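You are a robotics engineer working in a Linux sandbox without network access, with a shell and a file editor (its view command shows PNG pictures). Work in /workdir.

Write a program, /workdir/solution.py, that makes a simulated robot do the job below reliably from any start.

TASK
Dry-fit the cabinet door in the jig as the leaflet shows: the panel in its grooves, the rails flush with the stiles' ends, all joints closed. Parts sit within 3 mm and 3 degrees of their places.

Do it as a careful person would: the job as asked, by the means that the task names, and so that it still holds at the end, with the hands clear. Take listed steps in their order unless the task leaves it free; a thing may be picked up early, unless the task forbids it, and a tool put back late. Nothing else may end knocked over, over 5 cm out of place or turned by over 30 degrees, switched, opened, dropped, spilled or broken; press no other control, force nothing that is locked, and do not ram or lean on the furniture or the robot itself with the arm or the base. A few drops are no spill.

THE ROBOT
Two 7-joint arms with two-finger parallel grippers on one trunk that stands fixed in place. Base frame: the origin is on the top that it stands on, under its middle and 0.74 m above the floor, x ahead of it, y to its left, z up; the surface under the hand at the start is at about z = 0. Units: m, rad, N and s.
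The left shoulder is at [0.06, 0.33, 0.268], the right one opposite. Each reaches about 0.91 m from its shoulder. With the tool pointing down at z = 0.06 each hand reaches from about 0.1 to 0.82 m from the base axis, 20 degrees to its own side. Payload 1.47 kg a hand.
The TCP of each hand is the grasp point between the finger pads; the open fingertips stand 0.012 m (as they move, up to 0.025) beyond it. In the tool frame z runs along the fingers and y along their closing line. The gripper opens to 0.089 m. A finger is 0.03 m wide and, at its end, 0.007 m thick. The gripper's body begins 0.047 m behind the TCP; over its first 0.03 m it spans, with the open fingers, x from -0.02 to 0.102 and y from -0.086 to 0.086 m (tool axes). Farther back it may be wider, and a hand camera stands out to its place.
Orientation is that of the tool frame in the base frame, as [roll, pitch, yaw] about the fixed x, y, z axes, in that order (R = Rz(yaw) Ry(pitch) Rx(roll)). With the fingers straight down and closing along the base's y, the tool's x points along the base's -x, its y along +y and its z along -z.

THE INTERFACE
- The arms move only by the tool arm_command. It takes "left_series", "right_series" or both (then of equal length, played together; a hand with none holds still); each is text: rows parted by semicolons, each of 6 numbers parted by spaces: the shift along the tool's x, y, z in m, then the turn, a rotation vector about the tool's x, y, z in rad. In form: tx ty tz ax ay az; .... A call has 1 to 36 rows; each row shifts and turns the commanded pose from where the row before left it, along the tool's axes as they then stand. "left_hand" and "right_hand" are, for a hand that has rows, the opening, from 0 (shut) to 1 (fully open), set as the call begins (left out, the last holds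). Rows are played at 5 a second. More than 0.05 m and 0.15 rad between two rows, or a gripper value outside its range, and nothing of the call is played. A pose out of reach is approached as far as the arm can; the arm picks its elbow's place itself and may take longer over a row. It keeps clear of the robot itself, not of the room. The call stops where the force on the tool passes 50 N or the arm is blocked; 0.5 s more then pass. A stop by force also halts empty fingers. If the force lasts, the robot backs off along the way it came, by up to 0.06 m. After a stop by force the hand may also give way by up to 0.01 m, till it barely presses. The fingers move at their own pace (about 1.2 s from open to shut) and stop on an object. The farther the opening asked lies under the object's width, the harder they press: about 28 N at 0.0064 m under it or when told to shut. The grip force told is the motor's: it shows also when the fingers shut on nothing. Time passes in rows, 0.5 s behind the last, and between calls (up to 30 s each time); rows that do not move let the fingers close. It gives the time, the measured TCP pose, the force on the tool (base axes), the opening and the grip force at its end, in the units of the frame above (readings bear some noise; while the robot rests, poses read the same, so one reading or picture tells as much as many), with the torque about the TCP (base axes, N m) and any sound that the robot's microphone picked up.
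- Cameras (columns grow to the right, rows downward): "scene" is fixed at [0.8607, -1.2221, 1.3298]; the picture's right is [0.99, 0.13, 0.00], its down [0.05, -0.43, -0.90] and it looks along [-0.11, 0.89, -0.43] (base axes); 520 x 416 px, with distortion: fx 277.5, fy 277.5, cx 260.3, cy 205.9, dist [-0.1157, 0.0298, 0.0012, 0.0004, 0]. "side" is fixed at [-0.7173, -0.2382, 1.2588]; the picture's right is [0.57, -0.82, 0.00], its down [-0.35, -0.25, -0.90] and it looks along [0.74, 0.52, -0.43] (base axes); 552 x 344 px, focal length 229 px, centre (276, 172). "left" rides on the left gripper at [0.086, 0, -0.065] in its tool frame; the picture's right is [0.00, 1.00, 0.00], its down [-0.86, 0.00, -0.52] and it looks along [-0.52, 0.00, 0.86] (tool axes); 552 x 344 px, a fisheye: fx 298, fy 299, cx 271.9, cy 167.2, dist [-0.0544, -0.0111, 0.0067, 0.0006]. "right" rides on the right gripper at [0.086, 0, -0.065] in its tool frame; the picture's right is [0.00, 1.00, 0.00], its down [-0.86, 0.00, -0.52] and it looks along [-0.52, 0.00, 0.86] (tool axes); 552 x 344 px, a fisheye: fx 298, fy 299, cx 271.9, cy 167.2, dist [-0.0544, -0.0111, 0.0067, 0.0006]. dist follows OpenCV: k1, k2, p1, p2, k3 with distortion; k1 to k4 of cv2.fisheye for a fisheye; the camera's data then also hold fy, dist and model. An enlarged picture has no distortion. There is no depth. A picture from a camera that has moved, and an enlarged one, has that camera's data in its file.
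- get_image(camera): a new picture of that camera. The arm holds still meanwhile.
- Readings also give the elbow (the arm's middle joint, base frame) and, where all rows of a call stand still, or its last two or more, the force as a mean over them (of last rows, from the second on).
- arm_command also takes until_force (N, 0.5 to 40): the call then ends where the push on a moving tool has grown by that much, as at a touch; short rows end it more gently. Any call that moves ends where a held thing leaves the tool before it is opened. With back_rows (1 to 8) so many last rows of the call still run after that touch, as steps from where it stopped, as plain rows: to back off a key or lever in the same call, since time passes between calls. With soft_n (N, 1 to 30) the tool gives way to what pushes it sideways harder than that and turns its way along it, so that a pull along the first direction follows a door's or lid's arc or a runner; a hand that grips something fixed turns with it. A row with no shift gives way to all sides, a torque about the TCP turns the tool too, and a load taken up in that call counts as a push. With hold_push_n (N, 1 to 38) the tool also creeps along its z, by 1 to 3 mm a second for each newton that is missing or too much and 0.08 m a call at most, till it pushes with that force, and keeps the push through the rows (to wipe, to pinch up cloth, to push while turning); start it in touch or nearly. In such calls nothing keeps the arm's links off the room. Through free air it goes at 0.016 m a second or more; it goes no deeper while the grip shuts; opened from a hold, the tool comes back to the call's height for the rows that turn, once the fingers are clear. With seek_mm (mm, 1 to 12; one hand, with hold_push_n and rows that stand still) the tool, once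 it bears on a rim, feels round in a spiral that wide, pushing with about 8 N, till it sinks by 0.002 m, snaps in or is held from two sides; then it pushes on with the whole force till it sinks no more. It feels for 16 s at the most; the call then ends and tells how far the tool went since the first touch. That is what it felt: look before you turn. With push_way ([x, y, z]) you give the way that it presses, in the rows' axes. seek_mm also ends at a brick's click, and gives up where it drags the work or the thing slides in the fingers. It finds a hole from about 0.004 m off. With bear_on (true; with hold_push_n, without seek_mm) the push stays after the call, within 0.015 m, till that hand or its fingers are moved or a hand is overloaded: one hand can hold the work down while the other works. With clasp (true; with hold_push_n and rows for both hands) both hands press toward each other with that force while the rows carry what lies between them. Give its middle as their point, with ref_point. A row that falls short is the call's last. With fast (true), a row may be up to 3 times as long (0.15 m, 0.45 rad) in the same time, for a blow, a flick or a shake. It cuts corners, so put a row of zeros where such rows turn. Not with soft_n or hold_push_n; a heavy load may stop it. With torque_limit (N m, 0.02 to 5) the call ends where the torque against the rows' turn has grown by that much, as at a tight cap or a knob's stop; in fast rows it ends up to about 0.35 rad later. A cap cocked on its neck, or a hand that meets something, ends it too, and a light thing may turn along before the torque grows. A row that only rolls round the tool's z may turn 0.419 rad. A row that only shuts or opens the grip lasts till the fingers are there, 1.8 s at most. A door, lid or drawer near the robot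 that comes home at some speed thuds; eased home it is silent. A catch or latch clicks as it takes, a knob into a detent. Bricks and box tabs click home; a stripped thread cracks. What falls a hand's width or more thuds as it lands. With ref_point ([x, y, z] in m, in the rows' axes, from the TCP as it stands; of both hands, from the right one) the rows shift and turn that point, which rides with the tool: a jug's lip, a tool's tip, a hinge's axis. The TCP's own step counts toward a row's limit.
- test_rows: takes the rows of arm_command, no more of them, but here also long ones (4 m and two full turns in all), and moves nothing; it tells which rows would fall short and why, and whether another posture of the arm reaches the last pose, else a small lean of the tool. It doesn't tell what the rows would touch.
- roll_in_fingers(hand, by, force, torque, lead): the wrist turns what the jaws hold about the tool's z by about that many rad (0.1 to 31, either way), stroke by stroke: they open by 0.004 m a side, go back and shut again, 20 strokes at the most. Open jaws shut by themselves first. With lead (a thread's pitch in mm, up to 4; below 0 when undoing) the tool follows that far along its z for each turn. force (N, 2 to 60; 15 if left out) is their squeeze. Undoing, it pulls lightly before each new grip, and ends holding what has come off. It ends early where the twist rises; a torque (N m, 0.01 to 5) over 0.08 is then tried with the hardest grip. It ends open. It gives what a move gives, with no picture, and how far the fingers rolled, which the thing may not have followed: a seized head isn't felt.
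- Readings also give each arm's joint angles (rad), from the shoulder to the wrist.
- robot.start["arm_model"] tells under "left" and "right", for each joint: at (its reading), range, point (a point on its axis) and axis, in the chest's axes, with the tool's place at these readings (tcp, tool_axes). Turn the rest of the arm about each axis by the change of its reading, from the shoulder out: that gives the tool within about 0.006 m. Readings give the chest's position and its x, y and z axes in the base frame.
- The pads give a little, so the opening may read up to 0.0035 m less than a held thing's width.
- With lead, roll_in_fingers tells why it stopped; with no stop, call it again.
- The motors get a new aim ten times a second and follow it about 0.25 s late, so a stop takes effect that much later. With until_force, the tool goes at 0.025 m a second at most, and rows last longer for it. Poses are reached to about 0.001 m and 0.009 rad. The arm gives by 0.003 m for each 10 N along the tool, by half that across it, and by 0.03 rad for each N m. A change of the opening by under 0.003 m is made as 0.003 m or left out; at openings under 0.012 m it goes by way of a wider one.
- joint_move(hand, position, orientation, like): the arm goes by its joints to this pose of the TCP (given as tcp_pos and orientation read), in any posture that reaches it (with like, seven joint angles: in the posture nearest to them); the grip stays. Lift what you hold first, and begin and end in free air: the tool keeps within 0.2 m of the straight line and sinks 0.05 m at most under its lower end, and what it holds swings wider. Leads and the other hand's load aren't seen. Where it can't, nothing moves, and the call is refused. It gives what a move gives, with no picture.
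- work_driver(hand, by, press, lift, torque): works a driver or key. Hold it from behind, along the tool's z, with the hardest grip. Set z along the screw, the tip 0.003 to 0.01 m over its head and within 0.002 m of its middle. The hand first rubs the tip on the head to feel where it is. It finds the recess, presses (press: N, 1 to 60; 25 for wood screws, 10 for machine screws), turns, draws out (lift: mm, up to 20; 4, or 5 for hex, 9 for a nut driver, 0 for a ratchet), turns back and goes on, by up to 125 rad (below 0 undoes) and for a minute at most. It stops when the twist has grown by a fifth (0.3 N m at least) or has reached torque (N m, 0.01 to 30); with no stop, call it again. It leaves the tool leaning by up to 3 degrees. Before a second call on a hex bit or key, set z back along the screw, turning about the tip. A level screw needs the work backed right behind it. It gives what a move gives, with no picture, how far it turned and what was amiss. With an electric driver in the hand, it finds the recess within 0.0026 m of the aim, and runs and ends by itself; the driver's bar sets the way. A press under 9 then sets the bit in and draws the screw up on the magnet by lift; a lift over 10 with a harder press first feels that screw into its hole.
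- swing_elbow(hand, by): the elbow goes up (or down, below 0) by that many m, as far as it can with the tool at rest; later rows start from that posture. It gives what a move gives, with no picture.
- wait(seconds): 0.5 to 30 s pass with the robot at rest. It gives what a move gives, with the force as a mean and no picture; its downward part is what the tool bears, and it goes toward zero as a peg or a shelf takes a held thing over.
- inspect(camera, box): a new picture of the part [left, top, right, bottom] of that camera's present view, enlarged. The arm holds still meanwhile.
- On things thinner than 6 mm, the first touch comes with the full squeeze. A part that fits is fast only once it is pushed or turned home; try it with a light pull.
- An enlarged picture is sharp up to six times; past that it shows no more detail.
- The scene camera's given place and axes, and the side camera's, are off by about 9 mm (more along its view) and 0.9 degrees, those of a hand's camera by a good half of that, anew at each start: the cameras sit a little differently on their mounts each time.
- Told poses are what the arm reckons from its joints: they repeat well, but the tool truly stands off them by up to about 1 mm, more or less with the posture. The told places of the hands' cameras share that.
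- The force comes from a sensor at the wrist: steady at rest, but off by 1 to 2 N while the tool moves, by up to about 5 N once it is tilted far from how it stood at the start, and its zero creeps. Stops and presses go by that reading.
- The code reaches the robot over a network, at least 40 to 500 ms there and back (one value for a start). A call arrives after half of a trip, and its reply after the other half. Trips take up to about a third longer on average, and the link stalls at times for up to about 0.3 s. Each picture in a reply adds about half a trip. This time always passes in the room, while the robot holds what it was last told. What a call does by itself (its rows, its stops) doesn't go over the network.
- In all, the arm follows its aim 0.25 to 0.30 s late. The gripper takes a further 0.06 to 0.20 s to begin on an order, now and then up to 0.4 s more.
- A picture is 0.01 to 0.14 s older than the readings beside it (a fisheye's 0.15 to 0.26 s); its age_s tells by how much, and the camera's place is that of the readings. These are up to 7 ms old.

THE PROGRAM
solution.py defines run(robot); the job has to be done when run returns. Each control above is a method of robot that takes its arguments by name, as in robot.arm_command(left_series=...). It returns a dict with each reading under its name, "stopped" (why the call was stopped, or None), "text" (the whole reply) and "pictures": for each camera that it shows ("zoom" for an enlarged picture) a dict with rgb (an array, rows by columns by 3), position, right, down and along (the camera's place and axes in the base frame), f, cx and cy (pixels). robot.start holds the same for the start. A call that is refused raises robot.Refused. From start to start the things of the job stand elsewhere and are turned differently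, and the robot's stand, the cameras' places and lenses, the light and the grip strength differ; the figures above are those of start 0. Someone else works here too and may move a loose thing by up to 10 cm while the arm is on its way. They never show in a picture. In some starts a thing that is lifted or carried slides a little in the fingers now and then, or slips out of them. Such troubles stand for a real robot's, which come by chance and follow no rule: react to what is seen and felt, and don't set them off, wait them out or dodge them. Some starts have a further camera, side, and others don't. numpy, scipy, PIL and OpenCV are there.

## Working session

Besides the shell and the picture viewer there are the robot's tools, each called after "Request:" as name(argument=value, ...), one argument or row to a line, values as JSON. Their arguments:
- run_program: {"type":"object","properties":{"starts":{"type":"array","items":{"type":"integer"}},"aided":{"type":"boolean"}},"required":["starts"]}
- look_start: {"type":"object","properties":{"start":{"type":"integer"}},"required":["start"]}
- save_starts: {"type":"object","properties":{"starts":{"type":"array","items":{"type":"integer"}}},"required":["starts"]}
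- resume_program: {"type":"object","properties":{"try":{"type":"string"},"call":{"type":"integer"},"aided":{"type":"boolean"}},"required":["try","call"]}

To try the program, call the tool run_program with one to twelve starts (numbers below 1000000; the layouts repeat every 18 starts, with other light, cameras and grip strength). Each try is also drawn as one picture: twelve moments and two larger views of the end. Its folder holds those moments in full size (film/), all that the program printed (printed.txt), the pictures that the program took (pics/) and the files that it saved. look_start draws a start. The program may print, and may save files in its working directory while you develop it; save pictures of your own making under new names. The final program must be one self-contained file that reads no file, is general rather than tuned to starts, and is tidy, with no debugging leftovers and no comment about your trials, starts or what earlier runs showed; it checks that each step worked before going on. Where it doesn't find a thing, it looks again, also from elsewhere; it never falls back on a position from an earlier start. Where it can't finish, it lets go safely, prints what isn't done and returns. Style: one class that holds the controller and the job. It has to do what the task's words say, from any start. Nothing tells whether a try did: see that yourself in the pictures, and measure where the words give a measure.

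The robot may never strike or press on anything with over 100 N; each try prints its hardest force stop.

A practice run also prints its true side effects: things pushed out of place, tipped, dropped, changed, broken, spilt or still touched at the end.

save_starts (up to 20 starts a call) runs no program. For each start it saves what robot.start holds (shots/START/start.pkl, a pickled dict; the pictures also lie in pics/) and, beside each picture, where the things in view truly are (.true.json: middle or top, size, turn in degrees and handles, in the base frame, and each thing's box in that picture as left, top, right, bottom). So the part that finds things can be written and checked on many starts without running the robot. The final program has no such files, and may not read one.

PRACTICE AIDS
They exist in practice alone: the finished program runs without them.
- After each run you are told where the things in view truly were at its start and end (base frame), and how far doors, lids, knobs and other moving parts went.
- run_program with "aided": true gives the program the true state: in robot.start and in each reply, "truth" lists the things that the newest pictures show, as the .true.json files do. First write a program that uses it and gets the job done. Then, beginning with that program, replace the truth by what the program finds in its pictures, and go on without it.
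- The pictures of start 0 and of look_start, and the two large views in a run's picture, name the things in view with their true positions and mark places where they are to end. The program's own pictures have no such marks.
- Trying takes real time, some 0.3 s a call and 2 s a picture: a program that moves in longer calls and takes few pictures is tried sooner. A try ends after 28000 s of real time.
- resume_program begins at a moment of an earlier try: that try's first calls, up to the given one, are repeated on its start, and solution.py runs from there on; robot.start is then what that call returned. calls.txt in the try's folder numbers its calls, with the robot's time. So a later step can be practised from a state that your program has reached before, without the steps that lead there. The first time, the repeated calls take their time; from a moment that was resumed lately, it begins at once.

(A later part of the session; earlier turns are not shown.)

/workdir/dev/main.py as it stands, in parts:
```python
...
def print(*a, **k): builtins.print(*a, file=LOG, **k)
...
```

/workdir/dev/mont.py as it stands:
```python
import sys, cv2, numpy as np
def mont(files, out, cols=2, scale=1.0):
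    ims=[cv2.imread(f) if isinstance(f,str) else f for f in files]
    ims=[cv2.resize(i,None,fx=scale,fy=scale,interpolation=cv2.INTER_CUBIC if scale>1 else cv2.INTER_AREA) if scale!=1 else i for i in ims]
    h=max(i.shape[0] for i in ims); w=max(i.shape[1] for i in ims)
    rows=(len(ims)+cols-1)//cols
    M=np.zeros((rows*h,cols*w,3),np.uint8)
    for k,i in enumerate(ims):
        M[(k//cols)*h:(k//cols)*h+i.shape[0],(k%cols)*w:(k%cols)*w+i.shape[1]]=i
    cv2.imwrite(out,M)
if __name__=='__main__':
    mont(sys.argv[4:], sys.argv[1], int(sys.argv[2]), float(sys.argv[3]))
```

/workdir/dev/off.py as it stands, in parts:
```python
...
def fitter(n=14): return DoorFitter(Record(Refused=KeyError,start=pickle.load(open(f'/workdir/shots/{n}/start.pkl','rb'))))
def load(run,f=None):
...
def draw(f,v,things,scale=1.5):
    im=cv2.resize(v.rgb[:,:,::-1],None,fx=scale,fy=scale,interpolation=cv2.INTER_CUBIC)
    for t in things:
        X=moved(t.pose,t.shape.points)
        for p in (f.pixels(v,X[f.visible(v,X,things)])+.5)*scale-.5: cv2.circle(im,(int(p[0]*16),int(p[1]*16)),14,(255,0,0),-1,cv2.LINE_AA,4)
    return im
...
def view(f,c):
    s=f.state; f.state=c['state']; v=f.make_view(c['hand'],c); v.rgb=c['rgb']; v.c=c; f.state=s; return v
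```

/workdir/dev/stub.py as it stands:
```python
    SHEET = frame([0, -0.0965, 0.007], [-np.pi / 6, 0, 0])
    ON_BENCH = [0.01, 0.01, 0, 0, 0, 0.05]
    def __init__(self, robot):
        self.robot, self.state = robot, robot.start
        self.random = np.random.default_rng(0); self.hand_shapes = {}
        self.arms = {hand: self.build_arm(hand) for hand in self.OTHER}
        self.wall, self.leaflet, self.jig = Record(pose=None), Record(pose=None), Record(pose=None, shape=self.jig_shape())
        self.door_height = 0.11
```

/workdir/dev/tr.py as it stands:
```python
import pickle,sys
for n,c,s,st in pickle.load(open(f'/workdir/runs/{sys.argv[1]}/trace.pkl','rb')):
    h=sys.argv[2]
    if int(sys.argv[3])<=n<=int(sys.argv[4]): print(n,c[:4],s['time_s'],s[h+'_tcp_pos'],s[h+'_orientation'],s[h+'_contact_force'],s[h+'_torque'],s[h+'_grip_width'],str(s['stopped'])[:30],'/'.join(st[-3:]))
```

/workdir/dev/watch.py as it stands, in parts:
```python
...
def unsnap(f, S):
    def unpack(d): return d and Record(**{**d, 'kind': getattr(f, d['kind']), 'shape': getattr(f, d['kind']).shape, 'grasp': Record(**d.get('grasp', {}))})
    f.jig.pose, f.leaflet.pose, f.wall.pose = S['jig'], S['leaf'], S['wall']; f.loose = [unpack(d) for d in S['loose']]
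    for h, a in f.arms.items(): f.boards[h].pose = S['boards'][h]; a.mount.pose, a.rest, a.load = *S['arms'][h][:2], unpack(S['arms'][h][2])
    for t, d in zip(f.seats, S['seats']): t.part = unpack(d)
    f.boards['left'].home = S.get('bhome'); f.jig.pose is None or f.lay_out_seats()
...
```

```bash
cd /workdir && grep -n -B3 -A2 "touch left" runs/040_start214/log.txt | head -20 | cut -c1-200; cat dev/pics.py; cat dev/t_resc.py dev/t_drop.py
```

```text
78-<100><101><102>   examine panel 0.68 [0.0 -2.2 1.2|24 7 4]
79-1001 panel None None
80-   drag left board [ 0.483  0.371 -0.   ] to [0.508 0.521] 0.0 2 [ 0.  -0.1 -1. ] 0.025 3
81:   touch left [0.3 0.2 -5.4|-2 -0 0] [-0.5  0.2  0.3]
82-1006 Setback: something is in the way to the board.
83-<103><104>   check bottom stile 0.82 [-0.2 0.0 -0.0|-0 0 -0]
--
87-<109><110><111>   examine panel 0.74 [-0.2 -2.3 -0.0|3 -1 9]
88-1130 panel None None
89-   drag left board [ 0.484  0.373 -0.   ] to [0.509 0.523] -0.0 2 [ 0.  -0.1 -1. ] 0.025 3
90:   touch left [-0.1 0.1 -5.1|-1 -1 3] [-0.2  0.1  0.3]
91-1140 Setback: something is in the way to the board.
92-<112><113>   check bottom stile 0.75 [0.3 -0.0 -0.0|0 -0 -0]
--
96-<118><119><120>   examine panel 0.71 [-0.5 -0.3 -0.4|-1 3 -19]
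97-1230 panel None None
98-   drag left board [ 0.484  0.371 -0.   ] to [0.509 0.521] -0.0 2 [ 0.  -0.1 -1. ] 0.025 3
99:   touch left [0.4 0.7 -5.4|1 6 -3] [-0.5  0.3  0.8]
100-1251 Setback: something is in the way to the board.
101-<121><122>   check bottom stile 0.81 [0.2 -0.0 -0.0|0 -0 0]
import sys,pickle,cv2
from mont import mont
P=pickle.load(open(f'/workdir/runs/{sys.argv[1]}/pics.pkl','rb')); ims=[]
for k in map(int,sys.argv[4:]):
    im=P[k]['rgb'][:,:,::-1].copy(); cv2.putText(im,f"{k%len(P)} call {P[k]['call']} {P[k]['hand']}",(5,18),0,.6,(255,0,0),2); ims.append(im)
mont(ims,'/tmp/m.png',int(sys.argv[2]),float(sys.argv[3]))
from t_drop import *
from multiprocessing import Pool
import io,contextlib
def steps(f,p,name):
    f.touch_down=lambda part,s: setattr(f,'last',(part,s)); f.play=f.feel=lambda *a,**k:None; f.forget=f.clear_hands=f.survey=lambda *a,**k:None; f.state['stopped']=None
    def su(part):
        o=[b for b in f.berths(part) if b.away<.005/b.span and f.pivots(part,b,b.away+.01)]
        f.up=bool(o); return f.up
    f.stand_up=su; f.up=False; R=[]; route=f.route; f.route=lambda *a:R.append(route(*a)) or R[-1]; p0=p.pose
    for i in range(7):
        t=time.time()
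        if not f.rescue(p): print('STUCK'); break
        if f.up: print('UP'); break
        if f.last[0] is p: p.pose=f.last[1].goal
        p.pose=frame([*p.pose[:2,3],.003],Rotation.align_vectors([0,0,1],p.pose[:3,1]*p.pose[2,1])[0].as_matrix()@p.pose[:3,:3]); print(round(time.time()-t),'s')
    p.pose=p0; plan(f,p,sum([r[::2] for r in R[-1:]],[]),name)
def one(n):
    o=io.StringIO()
    with contextlib.redirect_stdout(o):
        f,p,V=case(f'039_start{n}'); steps(f,p,f'/tmp/p{n}.png')
    return str(n)+' '+' | '.join(l.strip() for l in o.getvalue().split('\n') if 'dragged' not in l and 'nudged' not in l)
if __name__=='__main__':
    N=(202,204,207,214,206,203,201,200)
    with Pool(2) as pool:
        for r in pool.map(one,N,1): print(r)
    os.system('python3 dev/mont.py /tmp/m.png 3 0.55 '+' '.join(f'/tmp/p{n}.png' for n in N))
from off import *
import core; core.mm=mm; core.show=show
def case(run,which=0):
    P=pickle.load(open(f'runs/{run}/pics.pkl','rb')); out=[]
    for k in range(3,len(P)):
        if 'examine' in P[k-1]['stack'] and 'examine' in P[k-3]['stack'] and 'examine' not in P[k]['stack']:
            f=fitter(); f.state=P[k-1]['state']; unsnap(f,P[k-1]['snap'])
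            ps=[p for p in f.loose if p.kind is f.panel]
            if len(f.fitted)==3 and ps and abs(ps[0].pose[2,1])>.3:
                if len(out)==which:
                    V=[view(f,c) for c in P[k-3:k]]; f.settle(ps[0],V,(12,8,6,4,3,2,2),10); return f,ps[0],V
                out.append(k)
def plan(f,p,extra=(),name='/tmp/p.png'):
    im=np.full((520,820,3),255,np.uint8)
    px=lambda X:np.int32(np.c_[(0.7-X[:,1])*650,(0.78-X[:,0])*650])
    def poly(X,c): cv2.polylines(im,[cv2.convexHull(px(X))],True,c,1,cv2.LINE_AA)
    for t in f.things():
        for q in px(moved(t.pose,t.shape.points)): cv2.circle(im,tuple(map(int,q)),1,(0,0,255) if t is p else (90,90,90),-1)
    poly(moved(f.wall.pose,np.array([[.702,-1.08,0],[.702,.143,0],[0,.143,0],[0,-1.08,0]])),(0,150,0))
    for a in f.arms.values(): cv2.circle(im,tuple(map(int,px(a.foot[None])[0])),40,(0,0,0),1)
    for e in extra: poly(moved(e,p.shape.corners),(255,0,0))
    cv2.imwrite(name,im)
if __name__=='__main__':
    ims=[]
    for n in (202,204,207,214,206,203,201):
        r=case(f'039_start{n}')
        if not r: print(n,'none'); continue
        f,p,V=r; print(n,p.pose[:3,3],p.pose[:3,1],round(p.quality,2)); plan(f,p,name=f'/tmp/p{n}.png')
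        im=cv2.imread(f'/tmp/p{n}.png'); im[260:,560:]=cv2.resize(draw(f,V[1],[p],1),(260,260)); cv2.putText(im,str(n),(10,30),0,1,(0,0,0)); ims.append(im)
    ims+=[ims[0]*0]*(len(ims)%2)
    cv2.imwrite('/tmp/m.png',cv2.resize(np.vstack([np.hstack(ims[i:i+2]) for i in range(0,len(ims),2)]),None,fx=.85,fy=.85,interpolation=cv2.INTER_AREA))
```

```bash
cd /workdir && cat > /tmp/a.py <<'E'
from off import *
from mont import mont
ims=[]
for run,ks in (('040_start214',(98,99,100,101,102)),):
    P=pickle.load(open(f'runs/{run}/pics.pkl','rb'))
    f=fitter(); unsnap(f,P[103]['snap'])
    for k in ks:
        f.state=P[k]['state']; v=view(f,P[k]); ims.append(draw(f,v,[f.boards['left']],1) if k!=100 else P[k]['rgb'][:,:,::-1].copy())
mont(ims,'/tmp/m.png',3,0.8)
E
dev/py /tmp/a.py; python3 dev/tr.py 040_start214 left 1001 1008
```

```text
1002 arm_ 2036.5 [0.4831, 0.3597, 0.2069] [3.14, 0.1, 1.574] [-0.4, 0.1, -0.9] [-0.01, -0.07, 0.04] 0.0888 None dropping/follow/play
1003 arm_ 2038.2 [0.4831, 0.3597, 0.2069] [3.14, 0.1, 1.576] [-0.4, 0.1, -1.0] [-0.02, -0.06, 0.03] 0.0248 None touch_down/grip/play
1004 wait 2039.4 [0.4831, 0.3597, 0.2069] [3.14, 0.1, 1.576] [-0.4, 0.1, -0.9] [-0.01, -0.06, 0.03] 0.0248 None drag/touch_down/force
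1005 arm_ 2047.3 [0.4836, 0.3598, 0.0406] [3.14, 0.1, 1.574] [-1.0, 0.1, -0.2] [-0.04, -0.12, 0.02] 0.0248 stopped in row 34 (left hand): touch_down/feel/play
1006 wait 2048.5 [0.4837, 0.3598, 0.0406] [3.14, 0.1, 1.576] [-0.9, 0.3, -0.6] [-0.05, -0.13, 0.04] 0.0248 None drag/touch_down/force
1007 arm_ 2054.4 [0.4829, 0.3597, 0.1659] [3.14, 0.1, 1.574] [-0.7, 0.1, -1.1] [-0.02, -0.11, 0.03] 0.0248 None rise/feel/play
1008 arm_ 2056.3 [0.483, 0.3596, 0.1657] [3.14, 0.1, 1.574] [-0.6, 0.3, -1.0] [-0.04, -0.1, 0.02] 0.0888 None clear_hands/grip/play
```

View /tmp/m.png

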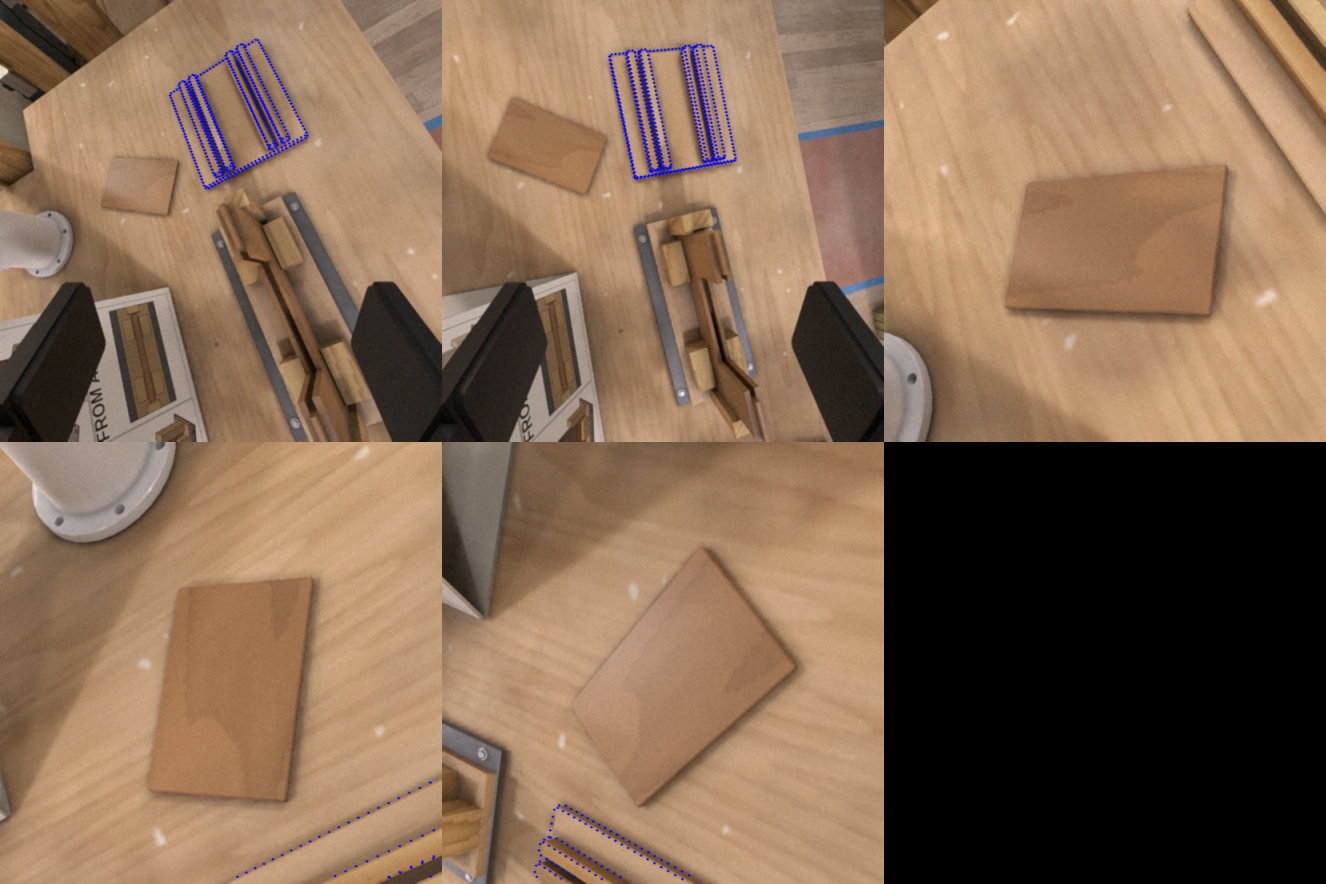

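```bash
cd /workdir && python3 - <<'E'
import pickle
for run,cs in (('214',(1005,1139)),('201',(852,1330)),('202',(764,))):
    T=pickle.load(open(f'runs/040_start{run}/trace.pkl','rb'))
    for t in T:
        if t[0] in cs: print(run,t[0],t[2]['stopped'],t[2]['left_tcp_pos'],t[2]['left_orientation'])
E
grep -n "" runs/040_start214/calls.txt | sed -n '1004,1008p' | cut -c1-250; ls runs/040_start214; cat shots/*/pics/*scene*.true.json 2>/dev/null | head -c 1500
```

```text
214 1005 stopped in row 34 (left hand): the force on the tool changed by as much as was asked; the commanded pose now lies on the row's line, as far along as the tool got [0.4836, 0.3598, 0.0406] [3.14, 0.1, 1.574]
214 1139 stopped in row 3 (left hand): the force on the tool changed by as much as was asked; the commanded pose now lies on the row's line, as far along as the tool got [0.4841, 0.3605, 0.0403] [3.14, 0.101, 1.571]
201 852 stopped in row 3 (left hand): the force on the tool changed by as much as was asked; the commanded pose now lies on the row's line, as far along as the tool got [0.4738, 0.4104, 0.0405] [3.14, 0.101, 1.278]
201 1330 stopped in row 35 (left hand): the force on the tool changed by as much as was asked; the commanded pose now lies on the row's line, as far along as the tool got [0.4903, 0.4196, 0.0393] [3.14, -0.103, -0.286]
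202 764 stopped in row 5 (left hand): the force on the tool changed by as much as was asked; the commanded pose now lies on the row's line, as far along as the tool got [0.4855, 0.4015, 0.0402] [3.138, -0.101, 1.613]
1004:1004 2039.4 s wait
1005:1005 2047.3 s arm_command
1006:1006 2048.5 s wait
1007:1007 2054.4 s arm_command
1008:1008 2056.3 s arm_command
calls.txt
end.pkl
film
film.png
log.txt
pics
pics.pkl
printed.txt
solution.py
trace.pkl
{"time_s": 0.0, "things": [{"name": "door jig", "centre": [0.466, 0.02, 0.055], "size": [0.29, 0.14, 0.11], "yaw": -102.0, "tilt": 0, "foot_top_z": [0.0, 0.11], "box": [201, 275, 241, 323]}, {"name": "grooved stile", "centre": [0.539, -0.248, 0.038], "size": [0.24, 0.019, 0.057], "yaw": -179.0, "tilt": 0, "foot_top_z": [0.009, 0.066], "box": [201, 328, 245, 343]}, {"name": "tenoned rail", "centre": [0.585, 0.444, 0.047], "size": [0.057, 0.019, 0.095], "yaw": 179.0, "tilt": 0, "foot_top_z": [0.0, 0.095], "box": [248, 252, 256, 263]}, {"name": "tenoned rail", "centre": [0.362, 0.337, 0.015], "size": [0.057, 0.019, 0.095], "yaw": -174.0, "tilt": 91, "foot_top_z": [0.0, 0.03], "box": [217, 265, 224, 272]}, {"name": "thin door panel", "centre": [0.43, 0.389, 0.056], "size": [0.144, 0.006, 0.094], "yaw": 86.0, "tilt": 0, "foot_top_z": [0.009, 0.103], "box": [226, 249, 233, 270]}, {"name": "grooved stile", "centre": [0.518, -0.283, 0.038], "size": [0.24, 0.019, 0.057], "yaw": -180.0, "tilt": 180, "foot_top_z": [0.009, 0.066], "box": [196, 333, 241, 348]}, {"name": "leaflet", "centre": [0.197, 0.043, 0.133], "size": [0.42, 0.193, 0.265], "yaw": 80.0, "tilt": 0, "foot_top_z": [0.0, 0.265], "box": [149, 248, 211, 324]}, {"name": "rail board", "centre": [0.475, 0.386, 0.012], "size": [0.19, 0.17, 0.023], "yaw": 86.0, "tilt": 0, "foot_top_z": [0.0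, 0.023], "box": [220, 256, 248, 276]}, {"name": "stile board", "centre": [0.518, -0.248, 0.011], "size": [0.15, 0.26, 0.021], "yaw": 90.0, "ti
```

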